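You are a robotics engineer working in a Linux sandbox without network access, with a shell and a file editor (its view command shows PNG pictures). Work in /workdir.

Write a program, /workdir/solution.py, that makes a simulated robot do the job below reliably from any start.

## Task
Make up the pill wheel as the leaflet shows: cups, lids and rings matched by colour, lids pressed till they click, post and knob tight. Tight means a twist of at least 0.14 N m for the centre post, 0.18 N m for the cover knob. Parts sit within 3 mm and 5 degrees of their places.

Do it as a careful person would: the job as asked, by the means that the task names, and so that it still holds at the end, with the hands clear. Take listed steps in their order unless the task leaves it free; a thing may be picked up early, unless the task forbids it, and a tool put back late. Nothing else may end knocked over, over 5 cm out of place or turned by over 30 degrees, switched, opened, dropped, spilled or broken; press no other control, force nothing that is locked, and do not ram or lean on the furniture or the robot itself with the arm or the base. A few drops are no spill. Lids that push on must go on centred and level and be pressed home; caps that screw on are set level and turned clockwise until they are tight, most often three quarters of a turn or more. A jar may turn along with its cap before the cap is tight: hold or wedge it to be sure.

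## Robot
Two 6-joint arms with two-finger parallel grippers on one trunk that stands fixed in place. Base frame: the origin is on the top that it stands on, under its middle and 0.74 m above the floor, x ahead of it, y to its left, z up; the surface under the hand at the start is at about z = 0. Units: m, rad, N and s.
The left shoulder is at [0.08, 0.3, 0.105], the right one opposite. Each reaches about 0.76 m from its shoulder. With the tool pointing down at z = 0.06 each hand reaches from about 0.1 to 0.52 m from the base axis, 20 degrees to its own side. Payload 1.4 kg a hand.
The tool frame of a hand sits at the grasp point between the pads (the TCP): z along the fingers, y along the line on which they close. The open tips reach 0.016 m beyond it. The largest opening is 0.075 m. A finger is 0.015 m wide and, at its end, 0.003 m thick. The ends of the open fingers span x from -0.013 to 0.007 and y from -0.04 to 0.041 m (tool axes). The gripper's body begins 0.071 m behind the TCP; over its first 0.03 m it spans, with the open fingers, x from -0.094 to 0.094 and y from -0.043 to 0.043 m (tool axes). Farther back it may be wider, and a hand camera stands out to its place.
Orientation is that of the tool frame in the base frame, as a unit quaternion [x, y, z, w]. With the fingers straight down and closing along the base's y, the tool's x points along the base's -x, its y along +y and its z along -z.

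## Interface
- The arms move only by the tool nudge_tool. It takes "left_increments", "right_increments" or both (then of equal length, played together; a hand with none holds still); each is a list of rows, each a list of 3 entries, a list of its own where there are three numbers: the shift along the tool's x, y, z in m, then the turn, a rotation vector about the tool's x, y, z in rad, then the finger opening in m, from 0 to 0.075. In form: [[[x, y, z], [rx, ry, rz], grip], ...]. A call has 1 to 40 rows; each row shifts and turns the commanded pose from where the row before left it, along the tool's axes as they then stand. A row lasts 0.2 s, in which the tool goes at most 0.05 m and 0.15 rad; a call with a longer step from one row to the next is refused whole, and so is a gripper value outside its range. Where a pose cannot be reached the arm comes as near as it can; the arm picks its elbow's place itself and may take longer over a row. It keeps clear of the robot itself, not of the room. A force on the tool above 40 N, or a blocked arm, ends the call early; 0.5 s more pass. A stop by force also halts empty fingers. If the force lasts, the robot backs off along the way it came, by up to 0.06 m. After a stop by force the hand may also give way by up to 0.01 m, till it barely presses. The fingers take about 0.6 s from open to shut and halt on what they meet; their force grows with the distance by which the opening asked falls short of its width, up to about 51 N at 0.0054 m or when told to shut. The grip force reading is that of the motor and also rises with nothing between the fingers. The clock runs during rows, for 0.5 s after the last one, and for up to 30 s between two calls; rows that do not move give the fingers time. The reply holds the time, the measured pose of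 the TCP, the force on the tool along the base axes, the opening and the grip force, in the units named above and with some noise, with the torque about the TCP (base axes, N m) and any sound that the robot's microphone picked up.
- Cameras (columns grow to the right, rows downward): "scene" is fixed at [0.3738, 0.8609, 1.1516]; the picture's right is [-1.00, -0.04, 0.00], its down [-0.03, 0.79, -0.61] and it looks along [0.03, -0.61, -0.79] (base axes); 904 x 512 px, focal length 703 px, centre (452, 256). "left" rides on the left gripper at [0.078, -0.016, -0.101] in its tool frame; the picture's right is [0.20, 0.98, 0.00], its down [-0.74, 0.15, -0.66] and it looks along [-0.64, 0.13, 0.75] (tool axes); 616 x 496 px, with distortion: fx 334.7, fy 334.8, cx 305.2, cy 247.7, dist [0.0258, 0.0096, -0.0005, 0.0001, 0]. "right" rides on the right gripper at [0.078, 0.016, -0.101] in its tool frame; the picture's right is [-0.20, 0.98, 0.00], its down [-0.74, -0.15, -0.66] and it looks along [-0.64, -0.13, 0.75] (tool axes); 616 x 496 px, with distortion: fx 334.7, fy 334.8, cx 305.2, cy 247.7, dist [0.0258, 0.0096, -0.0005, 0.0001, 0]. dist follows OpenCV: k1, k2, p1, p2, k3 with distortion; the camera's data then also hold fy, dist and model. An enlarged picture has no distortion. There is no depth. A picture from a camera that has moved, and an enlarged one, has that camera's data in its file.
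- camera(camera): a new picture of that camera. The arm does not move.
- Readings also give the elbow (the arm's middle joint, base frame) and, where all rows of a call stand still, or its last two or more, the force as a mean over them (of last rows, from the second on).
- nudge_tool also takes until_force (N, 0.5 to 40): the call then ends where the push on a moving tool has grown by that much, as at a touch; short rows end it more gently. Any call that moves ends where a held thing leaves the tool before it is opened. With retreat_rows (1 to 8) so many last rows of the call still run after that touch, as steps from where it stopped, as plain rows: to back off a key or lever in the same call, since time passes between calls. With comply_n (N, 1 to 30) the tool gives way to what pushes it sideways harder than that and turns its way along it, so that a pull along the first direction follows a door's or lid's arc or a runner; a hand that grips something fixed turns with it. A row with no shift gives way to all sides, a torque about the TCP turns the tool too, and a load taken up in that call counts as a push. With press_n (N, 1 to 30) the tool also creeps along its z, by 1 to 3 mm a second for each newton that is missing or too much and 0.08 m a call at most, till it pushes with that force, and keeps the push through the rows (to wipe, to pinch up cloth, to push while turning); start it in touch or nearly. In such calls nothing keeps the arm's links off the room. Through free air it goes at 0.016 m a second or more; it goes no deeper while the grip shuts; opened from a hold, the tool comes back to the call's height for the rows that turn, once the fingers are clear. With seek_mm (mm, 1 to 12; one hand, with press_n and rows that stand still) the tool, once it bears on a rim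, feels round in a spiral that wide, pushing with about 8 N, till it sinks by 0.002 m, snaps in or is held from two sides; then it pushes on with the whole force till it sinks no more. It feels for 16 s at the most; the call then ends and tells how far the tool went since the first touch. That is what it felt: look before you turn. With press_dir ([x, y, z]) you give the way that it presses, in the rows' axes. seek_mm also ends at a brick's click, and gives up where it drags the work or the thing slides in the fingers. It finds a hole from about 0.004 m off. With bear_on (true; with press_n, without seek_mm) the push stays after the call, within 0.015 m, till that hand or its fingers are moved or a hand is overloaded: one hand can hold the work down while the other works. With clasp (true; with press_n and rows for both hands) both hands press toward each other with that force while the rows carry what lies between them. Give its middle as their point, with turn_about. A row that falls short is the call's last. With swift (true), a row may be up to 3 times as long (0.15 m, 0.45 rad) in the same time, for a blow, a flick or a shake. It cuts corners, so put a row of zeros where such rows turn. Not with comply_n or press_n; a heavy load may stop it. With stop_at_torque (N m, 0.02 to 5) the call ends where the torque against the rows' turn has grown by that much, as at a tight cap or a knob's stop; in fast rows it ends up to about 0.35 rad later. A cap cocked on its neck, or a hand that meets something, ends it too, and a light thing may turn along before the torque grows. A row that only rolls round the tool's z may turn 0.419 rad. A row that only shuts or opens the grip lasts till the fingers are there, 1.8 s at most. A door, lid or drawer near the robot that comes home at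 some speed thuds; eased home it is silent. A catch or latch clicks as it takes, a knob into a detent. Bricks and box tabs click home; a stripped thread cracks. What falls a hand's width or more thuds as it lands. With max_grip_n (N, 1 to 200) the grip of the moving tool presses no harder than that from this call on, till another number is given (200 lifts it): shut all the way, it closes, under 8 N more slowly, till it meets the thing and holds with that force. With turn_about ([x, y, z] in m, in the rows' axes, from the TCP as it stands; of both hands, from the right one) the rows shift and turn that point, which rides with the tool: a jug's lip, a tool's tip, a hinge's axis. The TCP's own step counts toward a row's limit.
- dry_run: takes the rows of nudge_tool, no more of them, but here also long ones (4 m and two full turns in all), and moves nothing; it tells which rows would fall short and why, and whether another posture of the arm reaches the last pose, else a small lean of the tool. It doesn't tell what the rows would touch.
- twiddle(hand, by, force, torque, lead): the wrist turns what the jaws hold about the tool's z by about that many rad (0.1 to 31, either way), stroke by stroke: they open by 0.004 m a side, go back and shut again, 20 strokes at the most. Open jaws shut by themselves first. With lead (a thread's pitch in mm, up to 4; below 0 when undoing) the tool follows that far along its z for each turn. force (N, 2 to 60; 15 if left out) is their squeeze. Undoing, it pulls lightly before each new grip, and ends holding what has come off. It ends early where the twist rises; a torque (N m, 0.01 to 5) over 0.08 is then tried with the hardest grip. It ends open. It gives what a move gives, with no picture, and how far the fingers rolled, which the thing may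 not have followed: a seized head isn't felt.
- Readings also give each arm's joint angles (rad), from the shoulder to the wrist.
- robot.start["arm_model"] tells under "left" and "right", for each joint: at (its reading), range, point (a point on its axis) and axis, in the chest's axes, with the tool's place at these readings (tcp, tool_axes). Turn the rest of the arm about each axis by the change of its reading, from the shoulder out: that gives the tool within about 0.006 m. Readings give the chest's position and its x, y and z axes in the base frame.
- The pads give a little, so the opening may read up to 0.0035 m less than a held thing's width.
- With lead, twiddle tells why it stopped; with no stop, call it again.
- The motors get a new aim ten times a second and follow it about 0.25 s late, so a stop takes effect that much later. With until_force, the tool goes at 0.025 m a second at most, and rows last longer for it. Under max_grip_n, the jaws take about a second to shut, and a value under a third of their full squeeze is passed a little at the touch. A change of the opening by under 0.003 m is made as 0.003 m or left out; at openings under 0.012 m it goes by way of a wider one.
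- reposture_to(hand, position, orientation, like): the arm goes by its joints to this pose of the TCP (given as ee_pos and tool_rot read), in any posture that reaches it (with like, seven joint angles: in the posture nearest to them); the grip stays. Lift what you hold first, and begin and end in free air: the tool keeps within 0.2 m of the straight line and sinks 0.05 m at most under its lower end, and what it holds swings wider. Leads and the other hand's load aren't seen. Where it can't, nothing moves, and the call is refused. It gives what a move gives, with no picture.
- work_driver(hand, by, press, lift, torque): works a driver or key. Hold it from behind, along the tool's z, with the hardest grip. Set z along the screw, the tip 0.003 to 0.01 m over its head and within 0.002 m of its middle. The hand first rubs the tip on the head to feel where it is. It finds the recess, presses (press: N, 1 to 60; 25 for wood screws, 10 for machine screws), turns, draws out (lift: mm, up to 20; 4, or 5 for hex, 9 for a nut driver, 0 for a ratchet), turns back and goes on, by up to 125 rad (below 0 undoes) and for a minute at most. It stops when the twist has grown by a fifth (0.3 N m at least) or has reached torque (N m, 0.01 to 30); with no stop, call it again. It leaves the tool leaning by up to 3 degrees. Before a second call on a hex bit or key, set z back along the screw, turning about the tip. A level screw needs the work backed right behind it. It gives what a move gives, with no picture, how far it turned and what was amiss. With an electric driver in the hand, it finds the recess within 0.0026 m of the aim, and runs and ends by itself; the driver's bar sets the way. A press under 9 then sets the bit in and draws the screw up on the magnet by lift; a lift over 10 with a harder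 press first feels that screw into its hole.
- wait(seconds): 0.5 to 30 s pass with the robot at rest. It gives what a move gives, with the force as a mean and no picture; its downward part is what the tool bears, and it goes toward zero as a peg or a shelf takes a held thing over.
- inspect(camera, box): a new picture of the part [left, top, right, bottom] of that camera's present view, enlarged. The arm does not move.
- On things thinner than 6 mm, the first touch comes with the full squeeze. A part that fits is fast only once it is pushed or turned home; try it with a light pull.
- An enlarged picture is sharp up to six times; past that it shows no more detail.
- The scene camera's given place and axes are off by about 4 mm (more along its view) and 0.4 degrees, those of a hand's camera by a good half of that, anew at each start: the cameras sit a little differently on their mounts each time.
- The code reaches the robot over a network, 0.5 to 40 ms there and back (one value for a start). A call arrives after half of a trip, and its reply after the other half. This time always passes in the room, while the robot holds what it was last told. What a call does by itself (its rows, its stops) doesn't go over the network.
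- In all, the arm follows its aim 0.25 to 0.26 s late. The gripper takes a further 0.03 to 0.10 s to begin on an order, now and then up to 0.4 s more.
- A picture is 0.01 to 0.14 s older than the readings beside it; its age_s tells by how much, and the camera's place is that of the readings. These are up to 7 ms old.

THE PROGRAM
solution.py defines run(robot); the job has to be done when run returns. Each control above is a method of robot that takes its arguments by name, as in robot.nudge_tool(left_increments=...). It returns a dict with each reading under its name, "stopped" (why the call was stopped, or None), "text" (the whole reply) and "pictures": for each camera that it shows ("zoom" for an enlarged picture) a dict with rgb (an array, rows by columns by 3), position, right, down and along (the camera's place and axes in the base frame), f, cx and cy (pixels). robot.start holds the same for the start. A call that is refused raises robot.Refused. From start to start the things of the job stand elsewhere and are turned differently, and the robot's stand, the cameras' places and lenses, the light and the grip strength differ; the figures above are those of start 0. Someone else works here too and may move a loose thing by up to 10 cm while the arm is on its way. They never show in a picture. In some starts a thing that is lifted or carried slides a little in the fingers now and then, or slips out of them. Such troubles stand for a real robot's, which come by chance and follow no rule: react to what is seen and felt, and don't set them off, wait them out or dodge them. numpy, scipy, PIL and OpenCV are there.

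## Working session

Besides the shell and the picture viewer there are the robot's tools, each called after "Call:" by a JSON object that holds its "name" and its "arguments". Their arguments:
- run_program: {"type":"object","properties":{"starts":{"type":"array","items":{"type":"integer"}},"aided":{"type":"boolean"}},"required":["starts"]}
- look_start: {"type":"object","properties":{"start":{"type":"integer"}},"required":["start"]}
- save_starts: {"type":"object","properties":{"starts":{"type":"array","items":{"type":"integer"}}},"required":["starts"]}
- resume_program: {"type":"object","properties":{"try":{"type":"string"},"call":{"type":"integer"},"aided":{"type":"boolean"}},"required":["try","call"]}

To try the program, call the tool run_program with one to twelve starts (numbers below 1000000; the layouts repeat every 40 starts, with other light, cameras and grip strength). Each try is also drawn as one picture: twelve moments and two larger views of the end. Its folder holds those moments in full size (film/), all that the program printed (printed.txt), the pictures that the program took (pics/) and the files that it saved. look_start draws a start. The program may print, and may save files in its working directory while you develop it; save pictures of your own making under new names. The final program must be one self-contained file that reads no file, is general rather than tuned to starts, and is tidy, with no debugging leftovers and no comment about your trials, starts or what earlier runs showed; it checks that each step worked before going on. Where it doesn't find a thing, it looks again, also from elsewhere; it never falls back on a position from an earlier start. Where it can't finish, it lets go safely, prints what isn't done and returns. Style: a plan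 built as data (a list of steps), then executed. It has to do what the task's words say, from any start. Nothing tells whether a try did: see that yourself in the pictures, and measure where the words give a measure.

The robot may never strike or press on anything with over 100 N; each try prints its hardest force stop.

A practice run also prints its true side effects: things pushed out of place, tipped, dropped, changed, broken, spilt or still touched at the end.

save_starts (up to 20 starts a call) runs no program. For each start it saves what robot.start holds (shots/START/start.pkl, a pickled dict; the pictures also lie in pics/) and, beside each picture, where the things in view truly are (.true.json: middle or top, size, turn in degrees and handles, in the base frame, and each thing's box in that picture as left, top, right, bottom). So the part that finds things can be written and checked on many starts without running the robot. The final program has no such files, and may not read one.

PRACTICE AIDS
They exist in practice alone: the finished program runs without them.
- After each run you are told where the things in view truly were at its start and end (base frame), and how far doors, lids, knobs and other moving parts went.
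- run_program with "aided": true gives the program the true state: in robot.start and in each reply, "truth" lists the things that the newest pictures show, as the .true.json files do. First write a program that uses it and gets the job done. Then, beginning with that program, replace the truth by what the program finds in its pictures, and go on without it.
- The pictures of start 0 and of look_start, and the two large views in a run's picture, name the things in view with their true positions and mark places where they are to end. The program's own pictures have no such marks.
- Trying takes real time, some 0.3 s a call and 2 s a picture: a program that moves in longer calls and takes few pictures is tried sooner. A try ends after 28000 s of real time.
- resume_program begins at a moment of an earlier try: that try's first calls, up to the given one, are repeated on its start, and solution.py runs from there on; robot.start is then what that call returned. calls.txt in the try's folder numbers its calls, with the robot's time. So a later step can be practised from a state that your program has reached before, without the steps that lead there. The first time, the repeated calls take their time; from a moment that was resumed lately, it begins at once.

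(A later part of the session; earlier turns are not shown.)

View /workdir/view/m0.png

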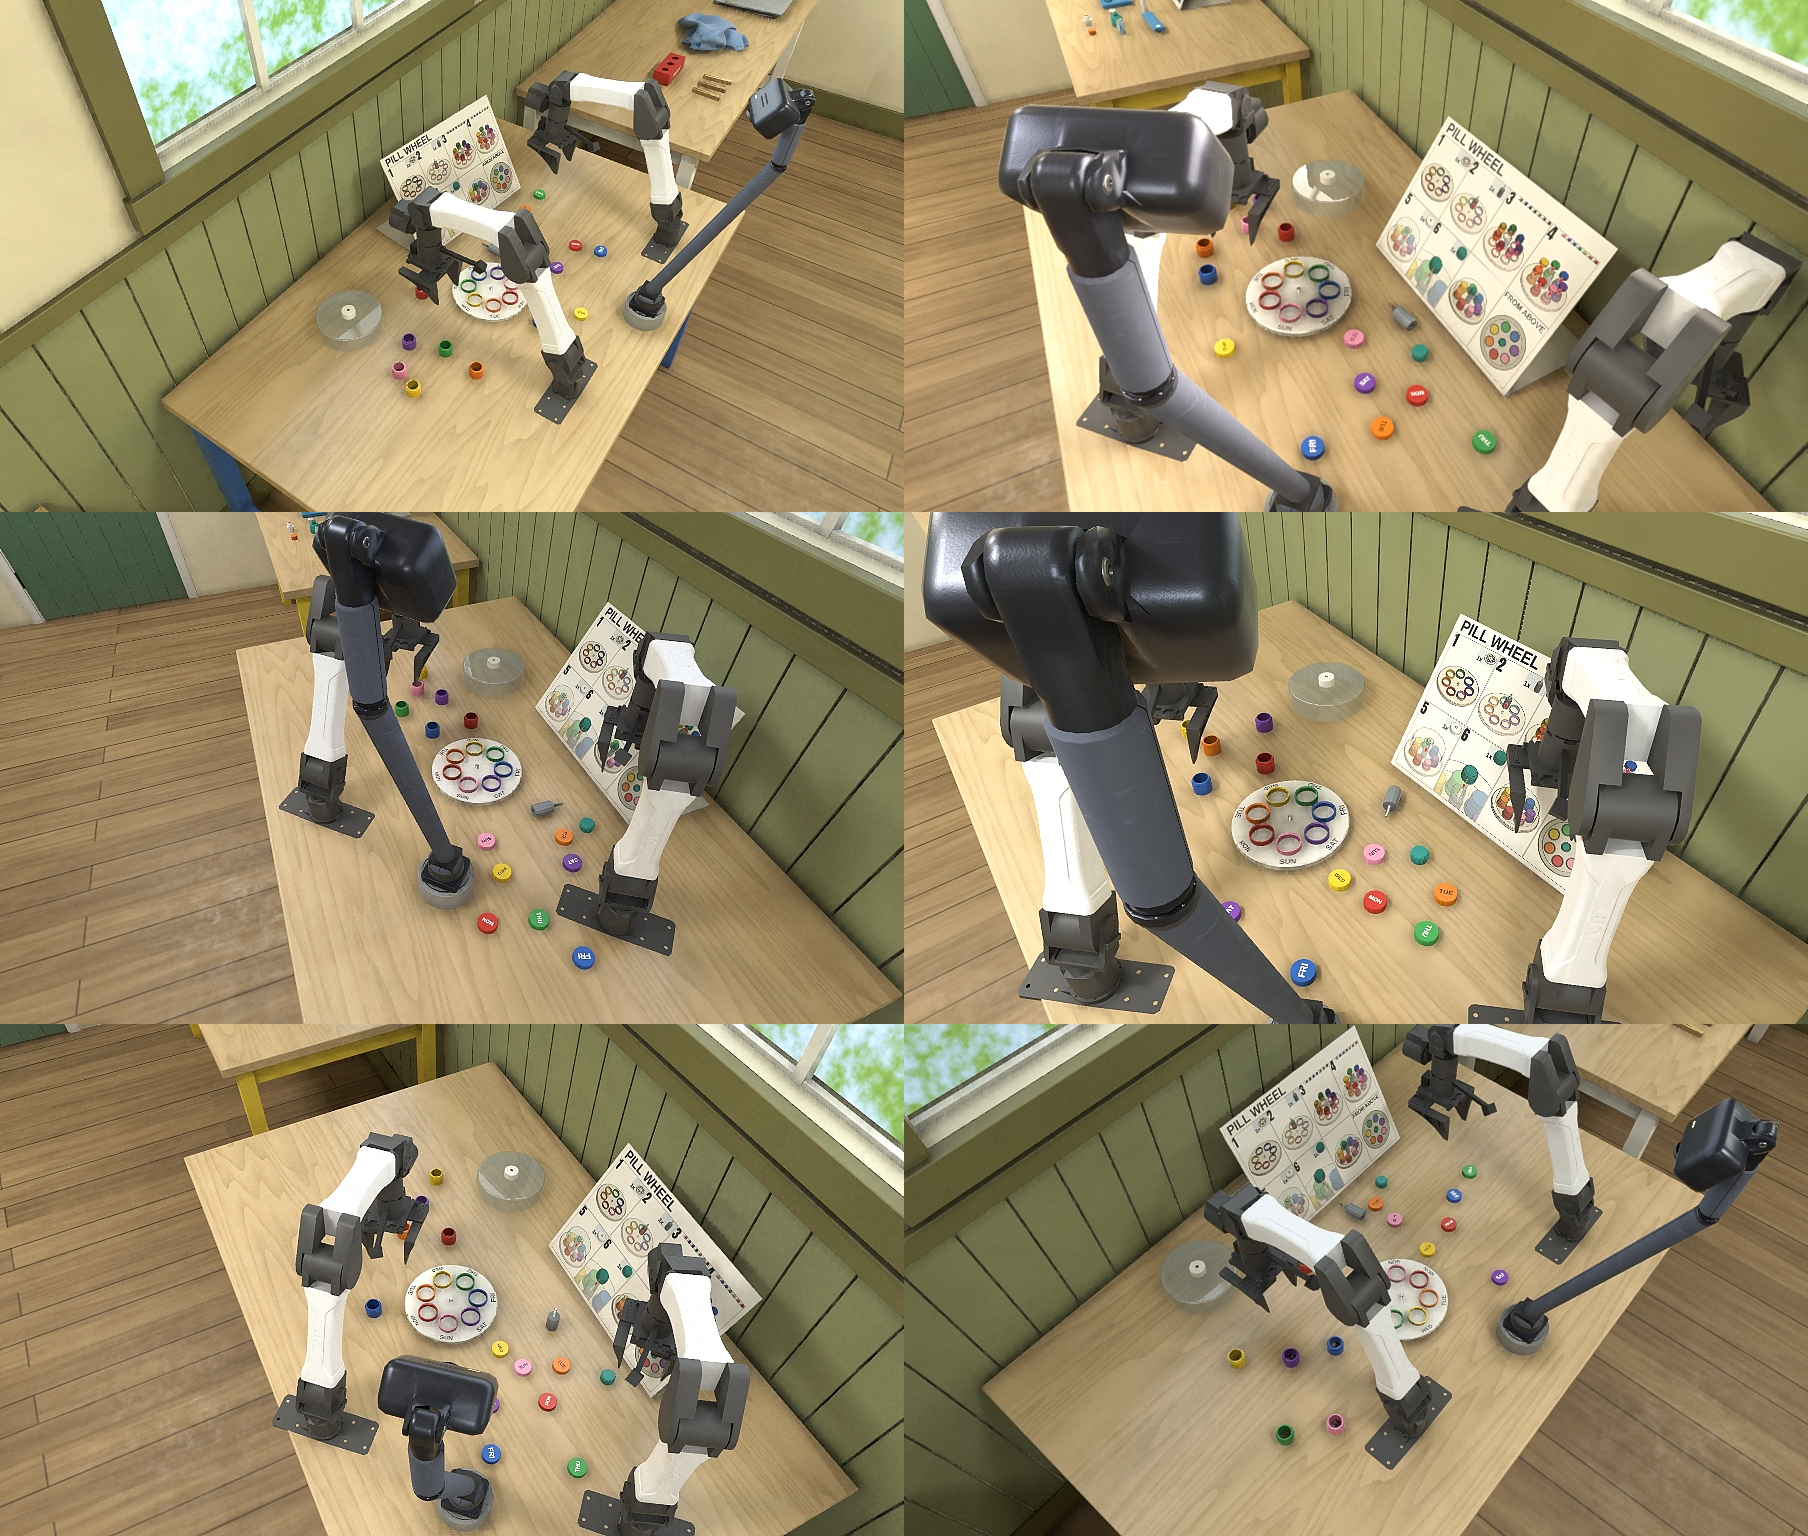

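View /workdir/view/m1.png

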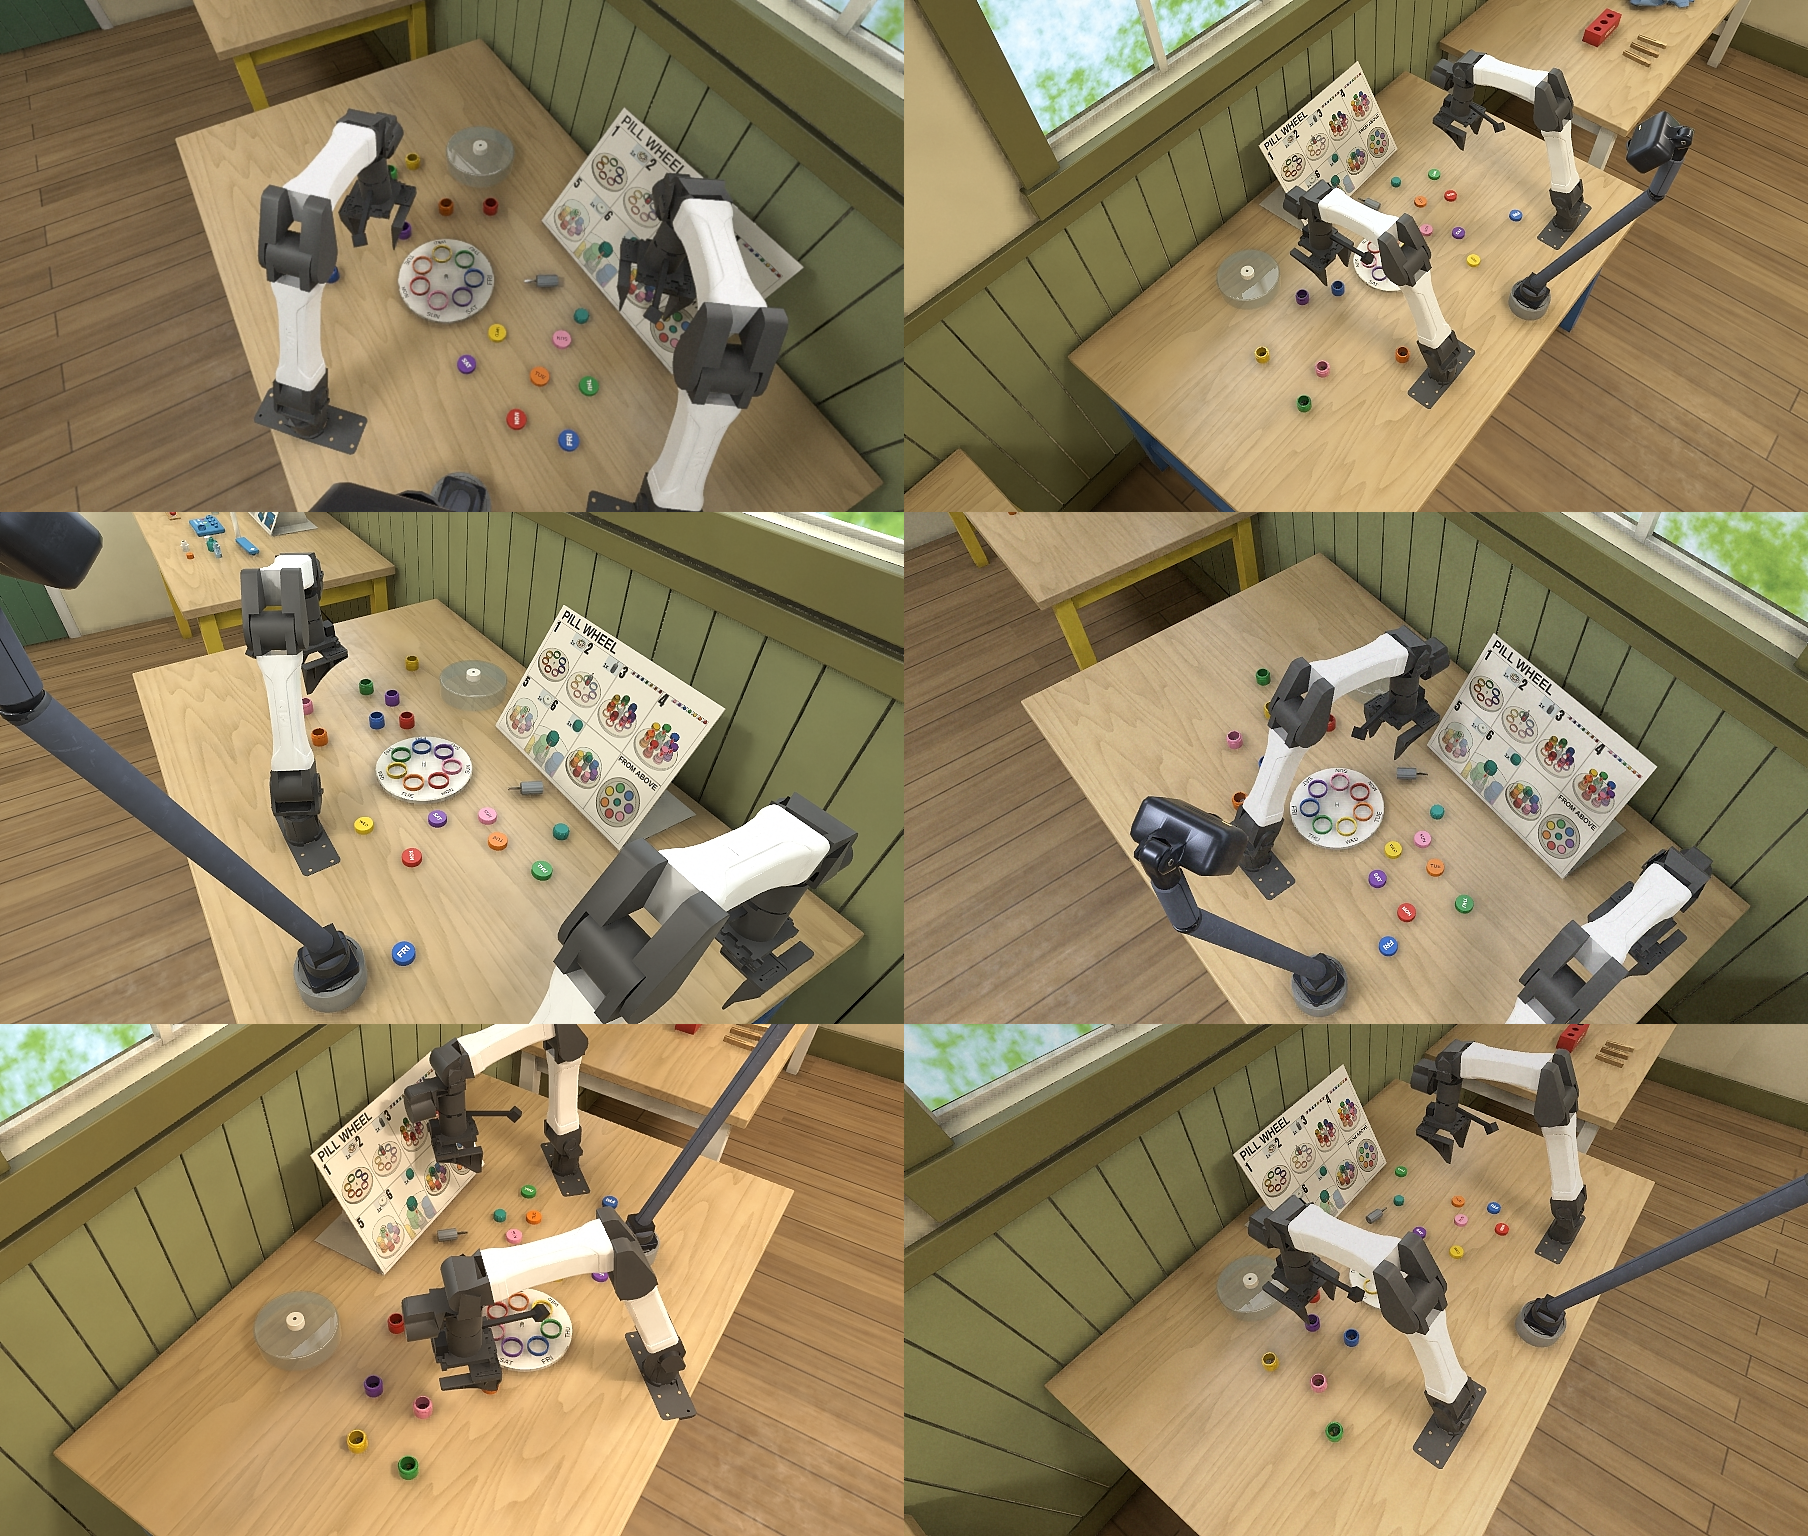

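View /workdir/view/m2.png

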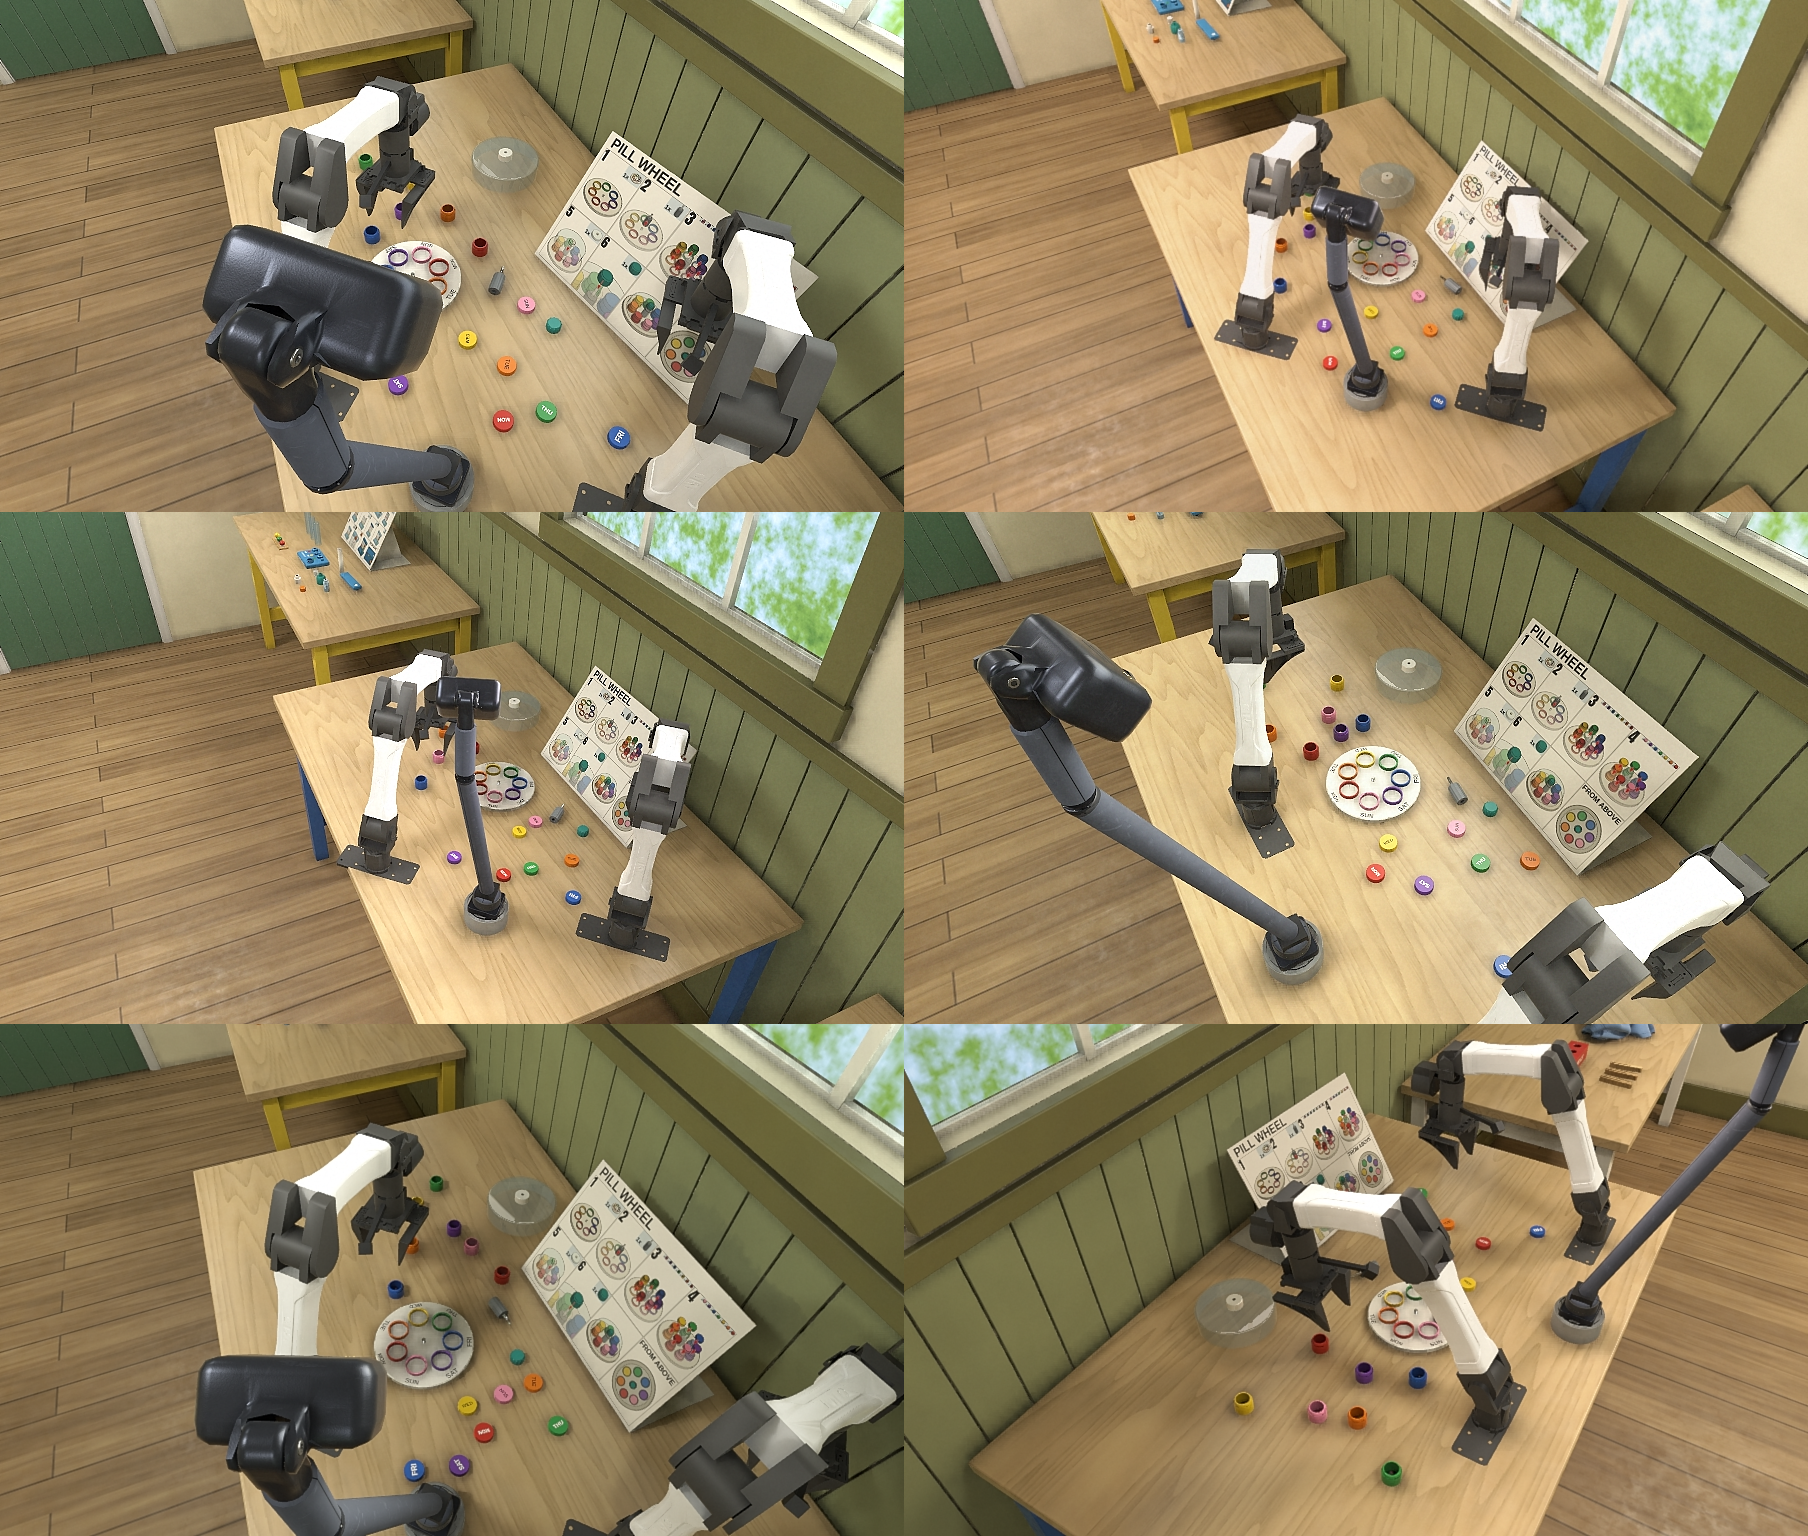

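Call:
{"name": "save_starts", "arguments": {"starts": [20,21,22,23,24,25,26,27,28,29,30,31,32,33,34,35,36,37,38,39]}}

```text
shots/20: start.pkl, pics/000_scene.true.json, pics/000_right.true.json, pics/000_left.true.json
shots/21: start.pkl, pics/000_scene.true.json, pics/000_right.true.json, pics/000_left.true.json
shots/22: start.pkl, pics/000_scene.true.json, pics/000_right.true.json, pics/000_left.true.json
shots/23: start.pkl, pics/000_scene.true.json, pics/000_right.true.json, pics/000_left.true.json
shots/24: start.pkl, pics/000_scene.true.json, pics/000_right.true.json, pics/000_left.true.json
shots/25: start.pkl, pics/000_scene.true.json, pics/000_right.true.json, pics/000_left.true.json
shots/26: start.pkl, pics/000_scene.true.json, pics/000_right.true.json, pics/000_left.true.json
shots/27: start.pkl, pics/000_scene.true.json, pics/000_right.true.json, pics/000_left.true.json
shots/28: start.pkl, pics/000_scene.true.json, pics/000_right.true.json, pics/000_left.true.json
shots/29: start.pkl, pics/000_scene.true.json, pics/000_right.true.json, pics/000_left.true.json
shots/30: start.pkl, pics/000_scene.true.json, pics/000_right.true.json, pics/000_left.true.json
shots/31: start.pkl, pics/000_scene.true.json, pics/000_right.true.json, pics/000_left.true.json
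shots/32: start.pkl, pics/000_scene.true.json, pics/000_right.true.json, pics/000_left.true.json
shots/33: start.pkl, pics/000_scene.true.json, pics/000_right.true.json, pics/000_left.true.json
shots/34: start.pkl, pics/000_scene.true.json, pics/000_right.true.json, pics/000_left.true.json
shots/35: start.pkl, pics/000_scene.true.json, pics/000_right.true.json, pics/000_left.true.json
shots/36: start.pkl, pics/000_scene.true.json, pics/000_right.true.json, pics/000_left.true.json
shots/37: start.pkl, pics/000_scene.true.json, pics/000_right.true.json, pics/000_left.true.json
shots/38: start.pkl, pics/000_scene.true.json, pics/000_right.true.json, pics/000_left.true.json
shots/39: start.pkl, pics/000_scene.true.json, pics/000_right.true.json, pics/000_left.true.json
```

```bash
cd /workdir; python3 - <<'E'
import json,glob,pickle
import numpy as np
for s in range(20,40):
    T={}
    for c in ['scene','left','right']:
        for t in json.load(open(f'/workdir/shots/{s}/pics/000_{c}.true.json'))['things']:
            T[t['name']]=t
    print(s, '; '.join(f"{n.replace(' pill cup','C').replace(' cup lid','L').replace('pill wheel ','')} {t['centre'][0]:.2f},{t['centre'][1]:.2f}" + (f" yaw{t['yaw']}" if (n in('leaflet','centre post')) else '') for n,t in T.items()))
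for s in range(40):
    st=pickle.load(open(f'shots/{s}/start.pkl','rb'))
    p=st['pictures']['scene']
    print(s,st['left_ee_pos'],st['right_ee_pos'],p['position'],p['f'],p['rgb'].shape,st['pictures']['left']['f'],st['pictures']['right']['f'],st['pictures']['left']['rgb'].shape)
E
cat > solution.py <<'E'
import numpy as np, cv2
def proj(p, X):
    d=np.array(X)-p['position']
    return p['cx']+p['f']*d@p['right']/(d@p['along']), p['cy']+p['f']*d@p['down']/(d@p['along'])
def run(robot):
    print(robot.start.keys())
    print(robot.start['truth'])
    r=robot.inspect(camera='scene', box=[545,85,830,370])
    print(r.keys(), r['text'], {k:(v if k!='rgb' else v.shape) for k,v in r['pictures']['zoom'].items()})
    for b in ([545,100,695,220],[545,190,695,310],[620,150,770,270],[620,240,770,360], [410,220,530,320],[460,130,560,210],[530,260,610,320]):
        r=robot.inspect(camera='scene', box=b)
E
```

```text
20 base 0.29,0.15; redC 0.52,0.16; orangeC 0.45,0.38; yellowC 0.55,0.35; greenC 0.64,0.37; blueC 0.40,0.28; purpleC 0.62,0.25; pinkC 0.53,0.26; clear cover 0.72,0.13; redL 0.13,-0.12; orangeL 0.19,-0.16; greenL 0.16,-0.22; blueL -0.04,-0.13; purpleL 0.14,0.08; pinkL 0.39,-0.12; centre post 0.31,-0.07 yaw160.0
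21 base 0.38,0.14; redC 0.60,0.24; orangeC 0.48,0.38; yellowC 0.69,0.33; blueC 0.55,0.19; purpleC 0.56,0.34; pinkC 0.52,0.51; clear cover 0.71,0.13; redL 0.17,0.14; orangeL 0.28,-0.18; yellowL 0.20,0.22; greenL 0.25,-0.26; blueL 0.09,0.06; purpleL 0.19,0.03; pinkL 0.25,-0.01; centre post 0.45,-0.05 yaw176.0
22 base 0.45,0.19; redC 0.57,0.31; orangeC 0.56,0.40; yellowC 0.70,0.41; greenC 0.60,0.54; blueC 0.35,0.39; purpleC 0.62,0.33; pinkC 0.51,0.49; clear cover 0.75,0.24; redL 0.31,-0.04; orangeL 0.20,0.01; yellowL 0.28,0.16; greenL 0.25,-0.13; blueL 0.09,-0.12; purpleL 0.26,0.05; pinkL 0.32,0.09
23 base 0.34,0.13; redC 0.54,0.12; orangeC 0.49,0.22; yellowC 0.67,0.34; greenC 0.68,0.44; blueC 0.40,0.34; purpleC 0.55,0.31; pinkC 0.36,0.40; clear cover 0.75,0.16; redL 0.14,-0.06; orangeL 0.21,-0.08; yellowL 0.20,0.01; greenL 0.20,-0.21; blueL 0.10,-0.17; purpleL 0.14,0.07; pinkL 0.29,-0.04
24 base 0.30,0.15; redC 0.53,0.02; orangeC 0.51,0.26; yellowC 0.68,0.24; greenC 0.57,0.42; blueC 0.42,0.30; purpleC 0.57,0.09; pinkC 0.55,0.34; clear cover 0.75,0.05; redL 0.20,-0.23; orangeL 0.14,-0.11; yellowL 0.17,0.01; greenL 0.24,-0.29; blueL -0.02,-0.15; purpleL 0.21,-0.03; pinkL 0.26,-0.08
25 base 0.42,0.12; redC 0.60,0.18; orangeC 0.45,0.40; yellowC 0.77,0.32; greenC 0.76,0.45; blueC 0.52,0.27; purpleC 0.65,0.30; pinkC 0.52,0.47; clear cover 0.75,0.02; redL 0.21,0.15; orangeL 0.15,-0.03; yellowL 0.28,-0.04; greenL 0.19,-0.12; blueL 0.10,-0.14; purpleL 0.25,0.05; pinkL 0.32,0.03
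26 base 0.36,0.15; redC 0.50,0.25; orangeC 0.37,0.32; yellowC 0.38,0.52; greenC 0.36,0.58; purpleC 0.38,0.41; pinkC 0.14,0.39; clear cover 0.56,0.45; redL 0.19,-0.07; orangeL 0.34,-0.12; yellowL 0.33,-0.04; greenL 0.38,-0.19; blueL 0.32,-0.33; purpleL 0.26,-0.12; pinkL 0.41,-0.03; centre post 0.48,0.03 yaw-107.0
27 base 0.33,0.14; redC 0.39,0.32; orangeC 0.32,0.40; yellowC 0.40,0.50; greenC 0.34,0.57; blueC 0.32,0.31; purpleC 0.43,0.40; pinkC 0.20,0.43; clear cover 0.57,0.46; redL 0.34,-0.19; yellowL 0.19,0.05; greenL 0.44,-0.26; blueL 0.23,-0.20; purpleL 0.32,-0.10; pinkL 0.26,-0.02; cover knob 0.45,-0.13
28 base 0.33,0.15; redC 0.38,0.31; orangeC 0.30,0.36; yellowC 0.33,0.44; greenC 0.25,0.60; blueC 0.19,0.24; purpleC 0.43,0.38; pinkC 0.42,0.47; clear cover 0.57,0.28; redL 0.36,-0.19; orangeL 0.41,-0.12; yellowL 0.28,-0.01; greenL 0.40,-0.33; purpleL 0.20,-0.01; pinkL 0.30,-0.08; centre post 0.48,-0.05 yaw18.0
29 base 0.31,0.20; redC 0.35,0.40; orangeC 0.15,0.30; yellowC 0.24,0.46; greenC 0.20,0.57; blueC 0.25,0.38; purpleC 0.44,0.44; pinkC 0.42,0.51; clear cover 0.58,0.49; redL 0.12,-0.05; orangeL 0.50,-0.03; yellowL 0.13,0.13; greenL 0.37,-0.17; blueL 0.14,-0.17; purpleL 0.23,0.04; pinkL 0.31,0.06
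30 base 0.30,0.33; orangeC 0.10,0.53; yellowC 0.33,0.69; greenC 0.14,0.66; purpleC 0.36,0.52; pinkC 0.19,0.52; clear cover 0.56,0.52; redL 0.21,-0.04; orangeL 0.44,0.10; yellowL 0.26,0.17; greenL 0.32,0.02; blueL 0.38,-0.01; purpleL 0.08,0.11; pinkL 0.36,0.10; centre post 0.46,0.20 yaw126.0; cover knob 0.45,0.03
31 base 0.43,0.15; redC 0.60,0.19; orangeC 0.35,0.31; yellowC 0.67,0.37; greenC 0.49,0.46; blueC 0.47,0.32; purpleC 0.57,0.25; pinkC 0.56,0.35; clear cover 0.79,0.14; redL 0.10,0.05; orangeL 0.27,-0.10; yellowL 0.26,0.19; greenL 0.22,-0.17; blueL 0.16,-0.20; purpleL 0.21,0.08; pinkL 0.37,-0.12
32 base 0.26,0.35; redC 0.25,0.50; orangeC 0.32,0.51; yellowC 0.22,0.68; greenC 0.06,0.64; blueC 0.10,0.43; purpleC 0.34,0.62; pinkC 0.25,0.58; clear cover 0.51,0.65; orangeL 0.30,0.09; yellowL 0.24,0.20; greenL 0.35,-0.12; blueL 0.26,-0.01; purpleL 0.12,0.20; pinkL 0.22,0.13; centre post 0.40,0.29 yaw-2.0
33 base 0.31,0.18; redC 0.50,0.23; orangeC 0.54,0.33; yellowC 0.58,0.38; greenC 0.61,0.45; blueC 0.35,0.40; purpleC 0.60,0.30; pinkC 0.51,0.39; clear cover 0.69,0.18; redL 0.19,0.03; orangeL 0.36,-0.05; yellowL 0.11,0.16; greenL 0.19,-0.04; blueL 0.09,-0.07; purpleL 0.06,0.08; pinkL 0.25,-0.08
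34 base 0.27,0.14; redC 0.47,0.31; orangeC 0.18,0.33; yellowC 0.47,0.48; greenC 0.39,0.57; blueC 0.30,0.32; purpleC 0.28,0.38; pinkC 0.35,0.38; clear cover 0.66,0.35; redL 0.41,-0.10; orangeL 0.36,-0.17; yellowL 0.34,-0.08; greenL 0.46,-0.27; blueL 0.27,-0.18; purpleL 0.15,-0.05; pinkL 0.48,0.01
35 base 0.31,0.30; redC 0.36,0.51; yellowC 0.49,0.64; greenC 0.30,0.68; blueC 0.28,0.45; purpleC 0.40,0.60; pinkC 0.16,0.51; clear cover 0.53,0.47; redL 0.10,0.11; orangeL 0.37,0.01; yellowL 0.22,0.12; greenL 0.28,-0.01; blueL 0.18,0.05; purpleL 0.28,0.09; pinkL 0.37,0.09; centre post 0.45,0.16 yaw-77.0
36 base 0.38,0.21; redC 0.52,0.32; orangeC 0.45,0.47; yellowC 0.68,0.46; greenC 0.65,0.53; blueC 0.26,0.41; purpleC 0.62,0.35; pinkC 0.43,0.39; clear cover 0.70,0.21; redL 0.12,0.04; orangeL 0.20,0.01; yellowL 0.15,0.21; greenL 0.25,-0.09; blueL 0.12,-0.11; purpleL 0.21,0.10; pinkL 0.29,0.06
37 base 0.38,0.18; redC 0.49,0.29; orangeC 0.55,0.23; yellowC 0.59,0.35; greenC 0.67,0.48; blueC 0.47,0.37; purpleC 0.63,0.39; pinkC 0.45,0.46; clear cover 0.72,0.15; redL 0.23,0.04; orangeL 0.28,-0.05; yellowL 0.25,0.10; greenL 0.20,-0.11; blueL 0.14,0.07; purpleL 0.15,0.17; pinkL 0.31,0.03
38 base 0.24,0.10; redC 0.40,0.28; orangeC 0.20,0.31; yellowC 0.43,0.45; greenC 0.38,0.56; blueC 0.40,0.19; purpleC 0.31,0.24; pinkC 0.29,0.52; clear cover 0.58,0.41; redL 0.29,-0.15; orangeL 0.38,-0.17; greenL 0.23,-0.23; blueL 0.39,-0.29; purpleL 0.21,-0.07; pinkL 0.36,-0.10; cover knob 0.45,-0.16
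39 base 0.34,0.09; redC 0.53,0.06; orangeC 0.49,0.18; yellowC 0.69,0.21; greenC 0.59,0.34; blueC 0.28,0.25; purpleC 0.47,0.25; pinkC 0.41,0.37; clear cover 0.75,0.04; redL 0.07,-0.10; orangeL 0.22,-0.20; yellowL 0.22,-0.01; greenL 0.15,-0.24; blueL 0.02,-0.15; purpleL 0.16,0.04; pinkL 0.26,-0.09
0 [0.3983, 0.2961, 0.1239] [0.2992, -0.2431, 0.1262] [0.3738 0.8609 1.1516] 703.4 (512, 904, 3) 334.7 334.7 (496, 616, 3)
1 [0.3984, 0.2964, 0.1214] [0.3977, -0.2965, 0.1265] [-0.239   1.2253  1.3642] 703.4 (512, 904, 3) 334.7 334.7 (496, 616, 3)
2 [0.3978, 0.296, 0.1236] [0.2406, -0.462, 0.1298] [-0.3257 -0.19    0.8513] 608.2 (512, 904, 3) 334.7 334.7 (496, 616, 3)
3 [0.3985, 0.2959, 0.124] [0.2979, -0.2432, 0.1269] [-0.4669 -0.216   0.8464] 519.7 (512, 904, 3) 334.7 334.7 (496, 616, 3)
4 [0.3964, 0.296, 0.1267] [0.3078, -0.298, 0.1274] [-0.3091 -0.1068  0.7701] 604.5 (512, 904, 3) 334.7 334.7 (496, 616, 3)
5 [0.3976, 0.2965, 0.1243] [0.2983, -0.2433, 0.1267] [-0.376 -0.092  1.223] 674.6 (512, 904, 3) 334.7 334.7 (496, 616, 3)
6 [0.3971, 0.2961, 0.1119] [0.3985, -0.2962, 0.1183] [-0.1587  0.7127  1.26  ] 673.6 (512, 904, 3) 334.7 334.7 (496, 616, 3)
7 [0.3985, 0.2961, 0.1086] [0.39, -0.2187, 0.1251] [-0.1129 -0.0277  0.9577] 522.3 (512, 904, 3) 334.7 334.7 (496, 616, 3)
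8 [0.3973, 0.2965, 0.1207] [0.3971, -0.2969, 0.1267] [-0.2845  1.0293  1.5487] 703.4 (512, 904, 3) 334.7 334.7 (496, 616, 3)
9 [0.1886, 0.6305, 0.111] [0.3979, -0.2968, 0.1191] [-0.0608 -0.446   0.7857] 565.8 (512, 904, 3) 334.7 334.7 (496, 616, 3)
10 [0.3979, 0.2962, 0.1131] [0.3982, -0.2972, 0.1196] [-0.2143 -0.36    1.276 ] 703.4 (512, 904, 3) 334.7 334.7 (496, 616, 3)
11 [0.3981, 0.2962, 0.1188] [0.3008, -0.242, 0.1248] [0.595  0.9378 1.1528] 703.4 (512, 904, 3) 334.7 334.7 (496, 616, 3)
12 [0.3975, 0.2967, 0.1119] [0.3986, -0.2964, 0.1184] [0.055  0.632  0.9262] 445.5 (512, 904, 3) 334.7 334.7 (496, 616, 3)
13 [0.3988, 0.2965, 0.1194] [0.3041, -0.2963, 0.1267] [-0.2293 -0.1115  0.8836] 527.7 (512, 904, 3) 334.7 334.7 (496, 616, 3)
14 [0.3989, 0.2962, 0.1198] [0.2983, -0.2432, 0.126] [-0.8613 -0.2669  1.3825] 703.4 (512, 904, 3) 334.7 334.7 (496, 616, 3)
15 [0.394, 0.2963, 0.1205] [0.3032, -0.2966, 0.1274] [-0.981  -0.2936  1.2786] 703.4 (512, 904, 3) 334.7 334.7 (496, 616, 3)
16 [0.1872, 0.6289, 0.1044] [0.3982, -0.2962, 0.1183] [-0.0906 -0.3831  0.9534] 570.2 (512, 904, 3) 334.7 334.7 (496, 616, 3)
17 [0.3976, 0.2965, 0.1184] [0.238, -0.4615, 0.1258] [-0.2274 -0.1288  0.9765] 555.1 (512, 904, 3) 334.7 334.7 (496, 616, 3)
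18 [0.3989, 0.2971, 0.0991] [0.398, -0.2964, 0.1188] [-0.1346  1.0802  1.0552] 703.4 (512, 904, 3) 334.7 334.7 (496, 616, 3)
19 [0.397, 0.2958, 0.112] [0.3979, -0.2963, 0.1185] [-0.1771  0.5517  1.4623] 675.6 (512, 904, 3) 334.7 334.7 (496, 616, 3)
20 [0.3971, 0.2961, 0.1186] [0.2999, -0.2424, 0.1247] [0.4464 0.9574 1.1863] 703.4 (512, 904, 3) 334.7 334.7 (496, 616, 3)
21 [0.398, 0.2963, 0.1222] [0.3866, -0.2203, 0.1221] [-0.1189 -0.0755  0.9823] 540.6 (512, 904, 3) 334.7 334.7 (496, 616, 3)
22 [0.1963, 0.5244, 0.1237] [0.2933, -0.3754, 0.126] [0.4265 0.9729 1.3023] 666.7 (512, 904, 3) 334.7 334.7 (496, 616, 3)
23 [0.3976, 0.2967, 0.118] [0.2386, -0.4628, 0.1251] [-0.3227 -0.1951  0.8416] 534.0 (512, 904, 3) 334.7 334.7 (496, 616, 3)
24 [0.3981, 0.2966, 0.1185] [0.3, -0.2428, 0.1248] [-1.0658  0.0155  1.2033] 703.4 (512, 904, 3) 334.7 334.7 (496, 616, 3)
25 [0.3985, 0.2961, 0.1121] [0.3049, -0.2967, 0.1251] [-0.0934 -0.1883  0.9125] 437.8 (512, 904, 3) 334.7 334.7 (496, 616, 3)
26 [0.3984, 0.2956, 0.112] [0.3989, -0.2966, 0.1183] [0.021  0.2694 1.1187] 675.1 (512, 904, 3) 334.7 334.7 (496, 616, 3)
27 [0.3954, 0.2961, 0.1113] [0.3979, -0.296, 0.1156] [-0.0215  0.6695  0.8978] 510.0 (512, 904, 3) 334.7 334.7 (496, 616, 3)
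28 [0.3971, 0.2967, 0.1118] [0.3981, -0.296, 0.1185] [-0.098  -0.3167  1.0016] 691.3 (512, 904, 3) 334.7 334.7 (496, 616, 3)
29 [0.398, 0.2968, 0.1105] [0.3976, -0.2965, 0.1163] [-0.0647 -0.3677  0.9936] 501.7 (512, 904, 3) 334.7 334.7 (496, 616, 3)
30 [0.3976, 0.2966, 0.1118] [0.3987, -0.2963, 0.1187] [-0.1485 -0.3592  0.96  ] 634.7 (512, 904, 3) 334.7 334.7 (496, 616, 3)
31 [0.3982, 0.2958, 0.1154] [0.3087, -0.2966, 0.1214] [-0.2239 -0.1648  0.9516] 537.7 (512, 904, 3) 334.7 334.7 (496, 616, 3)
32 [0.3984, 0.2961, 0.1094] [0.3979, -0.2962, 0.1174] [-1.0354 -0.7402  1.1824] 703.4 (512, 904, 3) 334.7 334.7 (496, 616, 3)
33 [0.1896, 0.5278, 0.1165] [0.2384, -0.4619, 0.125] [0.414  0.7541 1.0057] 552.7 (512, 904, 3) 334.7 334.7 (496, 616, 3)
34 [0.3992, 0.296, 0.1118] [0.3983, -0.2965, 0.1186] [-0.1261 -0.4051  0.7523] 570.9 (512, 904, 3) 334.7 334.7 (496, 616, 3)
35 [0.1885, 0.628, 0.105] [0.3983, -0.2962, 0.1236] [ 0.037  -0.3087  0.9973] 616.2 (512, 904, 3) 334.7 334.7 (496, 616, 3)
36 [0.2236, 0.6158, 0.1139] [0.3083, -0.2969, 0.182] [0.3541 0.8162 0.962 ] 525.5 (512, 904, 3) 334.7 334.7 (496, 616, 3)
37 [0.3977, 0.2963, 0.123] [0.3008, -0.2424, 0.1292] [-0.2646 -0.235   0.6225] 597.4 (512, 904, 3) 334.7 334.7 (496, 616, 3)
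38 [0.3977, 0.2962, 0.1118] [0.3984, -0.2967, 0.1184] [-0.4544  1.0706  1.3896] 703.4 (512, 904, 3) 334.7 334.7 (496, 616, 3)
39 [0.3973, 0.2962, 0.1181] [0.3001, -0.2426, 0.125] [-0.3755 -0.1993  0.7373] 512.9 (512, 904, 3) 334.7 334.7 (496, 616, 3)
```

Call:
{"name": "run_program", "arguments": {"starts": [16], "aided": true}}

```text
start 16: the program ran to its end; ended at 0 s after 8 calls; force stops 0; side effects: none; picture: runs/003_start16/film.png
truly, at the start (base frame, m): pill wheel base middle [0.302, 0.26, 0.013], turned -89.0 degrees; red pill cup middle [0.223, 0.398, 0.014], turned -94.0 degrees; orange pill cup middle [0.163, 0.493, 0.014], turned -148.0 degrees; yellow pill cup middle [0.377, 0.57, 0.014], turned 132.0 degrees; green pill cup middle [0.208, 0.666, 0.014], turned -156.0 degrees; blue pill cup middle [0.366, 0.42, 0.014], turned 4.0 degrees; purple pill cup middle [0.307, 0.416, 0.014], turned 26.0 degrees; pink pill cup middle [0.309, 0.481, 0.014], turned -123.0 degrees; clear cover middle [0.542, 0.507, 0.029], turned -173.0 degrees; red cup lid middle [0.199, 0.07, 0.006], turned 100.0 degrees; orange cup lid middle [0.472, -0.048, 0.006], turned -32.0 degrees; yellow cup lid middle [0.254, 0.115, 0.006], turned 1.0 degrees; green cup lid middle [0.386, -0.007, 0.006], turned 14.0 degrees; blue cup lid middle [0.302, -0.188, 0.006], turned 177.0 degrees; purple cup lid middle [0.266, 0.005, 0.006], turned 113.0 degrees; pink cup lid middle [0.391, 0.08, 0.006], turned 53.0 degrees
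truly, at the end (base frame, m): pill wheel base middle [0.302, 0.26, 0.013], turned -89.0 degrees; red pill cup middle [0.223, 0.398, 0.014], turned -94.0 degrees; orange pill cup middle [0.163, 0.493, 0.014], turned -148.0 degrees; yellow pill cup middle [0.377, 0.57, 0.014], turned 132.0 degrees; green pill cup middle [0.208, 0.666, 0.014], turned -156.0 degrees; blue pill cup middle [0.366, 0.42, 0.014], turned 4.0 degrees; purple pill cup middle [0.307, 0.416, 0.014], turned 26.0 degrees; pink pill cup middle [0.309, 0.481, 0.014], turned -123.0 degrees; clear cover middle [0.542, 0.507, 0.029], turned -173.0 degrees; red cup lid middle [0.199, 0.07, 0.006], turned 100.0 degrees; orange cup lid middle [0.472, -0.048, 0.006], turned -32.0 degrees; yellow cup lid middle [0.254, 0.115, 0.006], turned 1.0 degrees; green cup lid middle [0.386, -0.007, 0.006], turned 14.0 degrees; blue cup lid middle [0.302, -0.188, 0.006], turned 177.0 degrees; purple cup lid middle [0.266, 0.005, 0.006], turned 113.0 degrees; pink cup lid middle [0.391, 0.08, 0.006], turned 53.0 degrees
 [0.035, 0.035, 0.028], 'yaw': -94.0, 'tilt': 0, 'foot_top_z': [0.0, 0.028]}, {'name': 'orange pill cup', 'centre': [0.163, 0.493, 0.014], 'size': [0.035, 0.035, 0.028], 'yaw': -148.0, 'tilt': 0, 'foot_top_z': [0.0, 0.028]}, {'name': 'yellow pill cup', 'centre': [0.377, 0.57, 0.014], 'size': [0.035, 0.035, 0.028], 'yaw': 132.0, 'tilt': 0, 'foot_top_z': [0.0, 0.028]}, {'name': 'green pill cup', 'centre': [0.208, 0.666, 0.014], 'size': [0.035, 0.035, 0.028], 'yaw': -156.0, 'tilt': 0, 'foot_top_z': [0.0, 0.028]}, {'name': 'blue pill cup', 'centre': [0.366, 0.42, 0.014], 'size': [0.035, 0.035, 0.028], 'yaw': 4.0, 'tilt': 0, 'foot_top_z': [0.0, 0.028]}, {'name': 'purple pill cup', 'centre': [0.307, 0.416, 0.014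], 'size': [0.035, 0.035, 0.028], 'yaw': 26.0, 'tilt': 0, 'foot_top_z': [0.0, 0.028]}, {'name': 'pink pill cup', 'centre': [0.309, 0.481, 0.014], 'size': [0.035, 0.035, 0.028], 'yaw': -123.0, 'tilt': 0, 'foot_top_z': [0.0, 0.028]}, {'name': 'clear cover', 'centre': [0.542, 0.507, 0.029], 'size': [0.169, 0.169, 0.057], 'yaw': -173.0, 'tilt': 0, 'foot_top_z': [0.0, 0.057]}, {'name': 'red cup lid', 'centre': [0.199, 0.07, 0.006], 'size': [0.036, 0.036, 0.011], 'yaw': 100.0, 'tilt': 0, 'foot_top_z': [0.0, 0.011]}, {'name': 'orange cup lid', 'centre': [0.472, -0.048, 0.006], 'size': [0.036, 0.036, 0.011], 'yaw': -32.0, 'tilt': 0, 'foot_top_z': [0.0, 0.011]}, {'name': 'yellow cup lid', 'centre': [0.254, 0.115, 0.006], 'size': [0.036, 0.036, 0.011], 'yaw': 1.0, 'tilt': 0, 'foot_top_z': [0.0, 0.011]}, {'name': 'green cup lid', 'centre': [0.386, -0.007, 0.006], 'size': [0.036, 0.036, 0.011], 'yaw': 14.0, 'tilt': 0, 'foot_top_z': [0.0, 0.011]}, {'name': 'blue cup lid', 'centre': [0.302, -0.188, 0.006], 'size': [0.036, 0.036, 0.011], 'yaw': 177.0, 'tilt': 0, 'foot_top_z': [0.0, 0.011]}, {'name': 'purple cup lid', 'centre': [0.266, 0.005, 0.006], 'size': [0.036, 0.036, 0.011], 'yaw': 113.0, 'tilt': 0, 'foot_top_z': [0.0, 0.011]}, {'name': 'pink cup lid', 'centre': [0.391, 0.08, 0.006], 'size': [0.036, 0.036, 0.011], 'yaw': 53.0, 'tilt': 0, 'foot_top_z': [0.0, 0.011]}]
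dict_keys(['stopped', 'text', '1.80 times; it has an f, cx and cy of its own', 'truth', 'pictures']) 1.80 times; it has an f, cx and cy of its own {'position': array([-0.0906, -0.3831,  0.9534]), 'right': array([ 0.8791, -0.4766,  0.    ]), 'down': array([-0.3654, -0.6741, -0.642 ]), 'along': array([ 0.306 ,  0.5644, -0.7667]), 'f': 1024.3, 'cx': 92.0, 'cy': 307.2, 'age_s': 0.045, 'rgb': (512, 904, 3)}
```

```bash
cd /workdir; ls -R runs/003_start16; cat runs/003_start16/calls.txt; python3 -c "
from PIL import Image
import glob
f=sorted(glob.glob('runs/003_start16/pics/*zoom*.png'));print(f)
W=Image.new('RGB',(904*2,512*2))
for i,x in enumerate(f[1:5]): W.paste(Image.open(x),((i%2)*904,(i//2)*512))
W.save('view/a.png')
W=Image.new('RGB',(904*2,512*2))
for i,x in enumerate([f[0]]+f[5:8]): W.paste(Image.open(x),((i%2)*904,(i//2)*512))
W.save('view/b.png')
"
```

```text
runs/003_start16:
calls.txt
film
film.png
pics
printed.txt
solution.py

runs/003_start16/film:
00_0s.png
01_0s.png
02_0s.png
03_0s.png
04_0s.png
05_0s.png
06_0s.png
07_0s.png
08_0s.png
09_0s.png
10_0s.png
11_0s.png

runs/003_start16/pics:
000_left.json
000_left.png
000_right.json
000_right.png
000_scene.json
000_scene.png
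001_zoom.json
001_zoom.png
002_zoom.json
002_zoom.png
003_zoom.json
003_zoom.png
004_zoom.json
004_zoom.png
005_zoom.json
005_zoom.png
006_zoom.json
006_zoom.png
007_zoom.json
007_zoom.png
008_zoom.json
008_zoom.png
1 0.0 s inspect
2 0.1 s inspect
3 0.1 s inspect
4 0.1 s inspect
5 0.1 s inspect
6 0.1 s inspect
7 0.1 s inspect
8 0.1 s inspect
['runs/003_start16/pics/001_zoom.png', 'runs/003_start16/pics/002_zoom.png', 'runs/003_start16/pics/003_zoom.png', 'runs/003_start16/pics/004_zoom.png', 'runs/003_start16/pics/005_zoom.png', 'runs/003_start16/pics/006_zoom.png', 'runs/003_start16/pics/007_zoom.png', 'runs/003_start16/pics/008_zoom.png']
```

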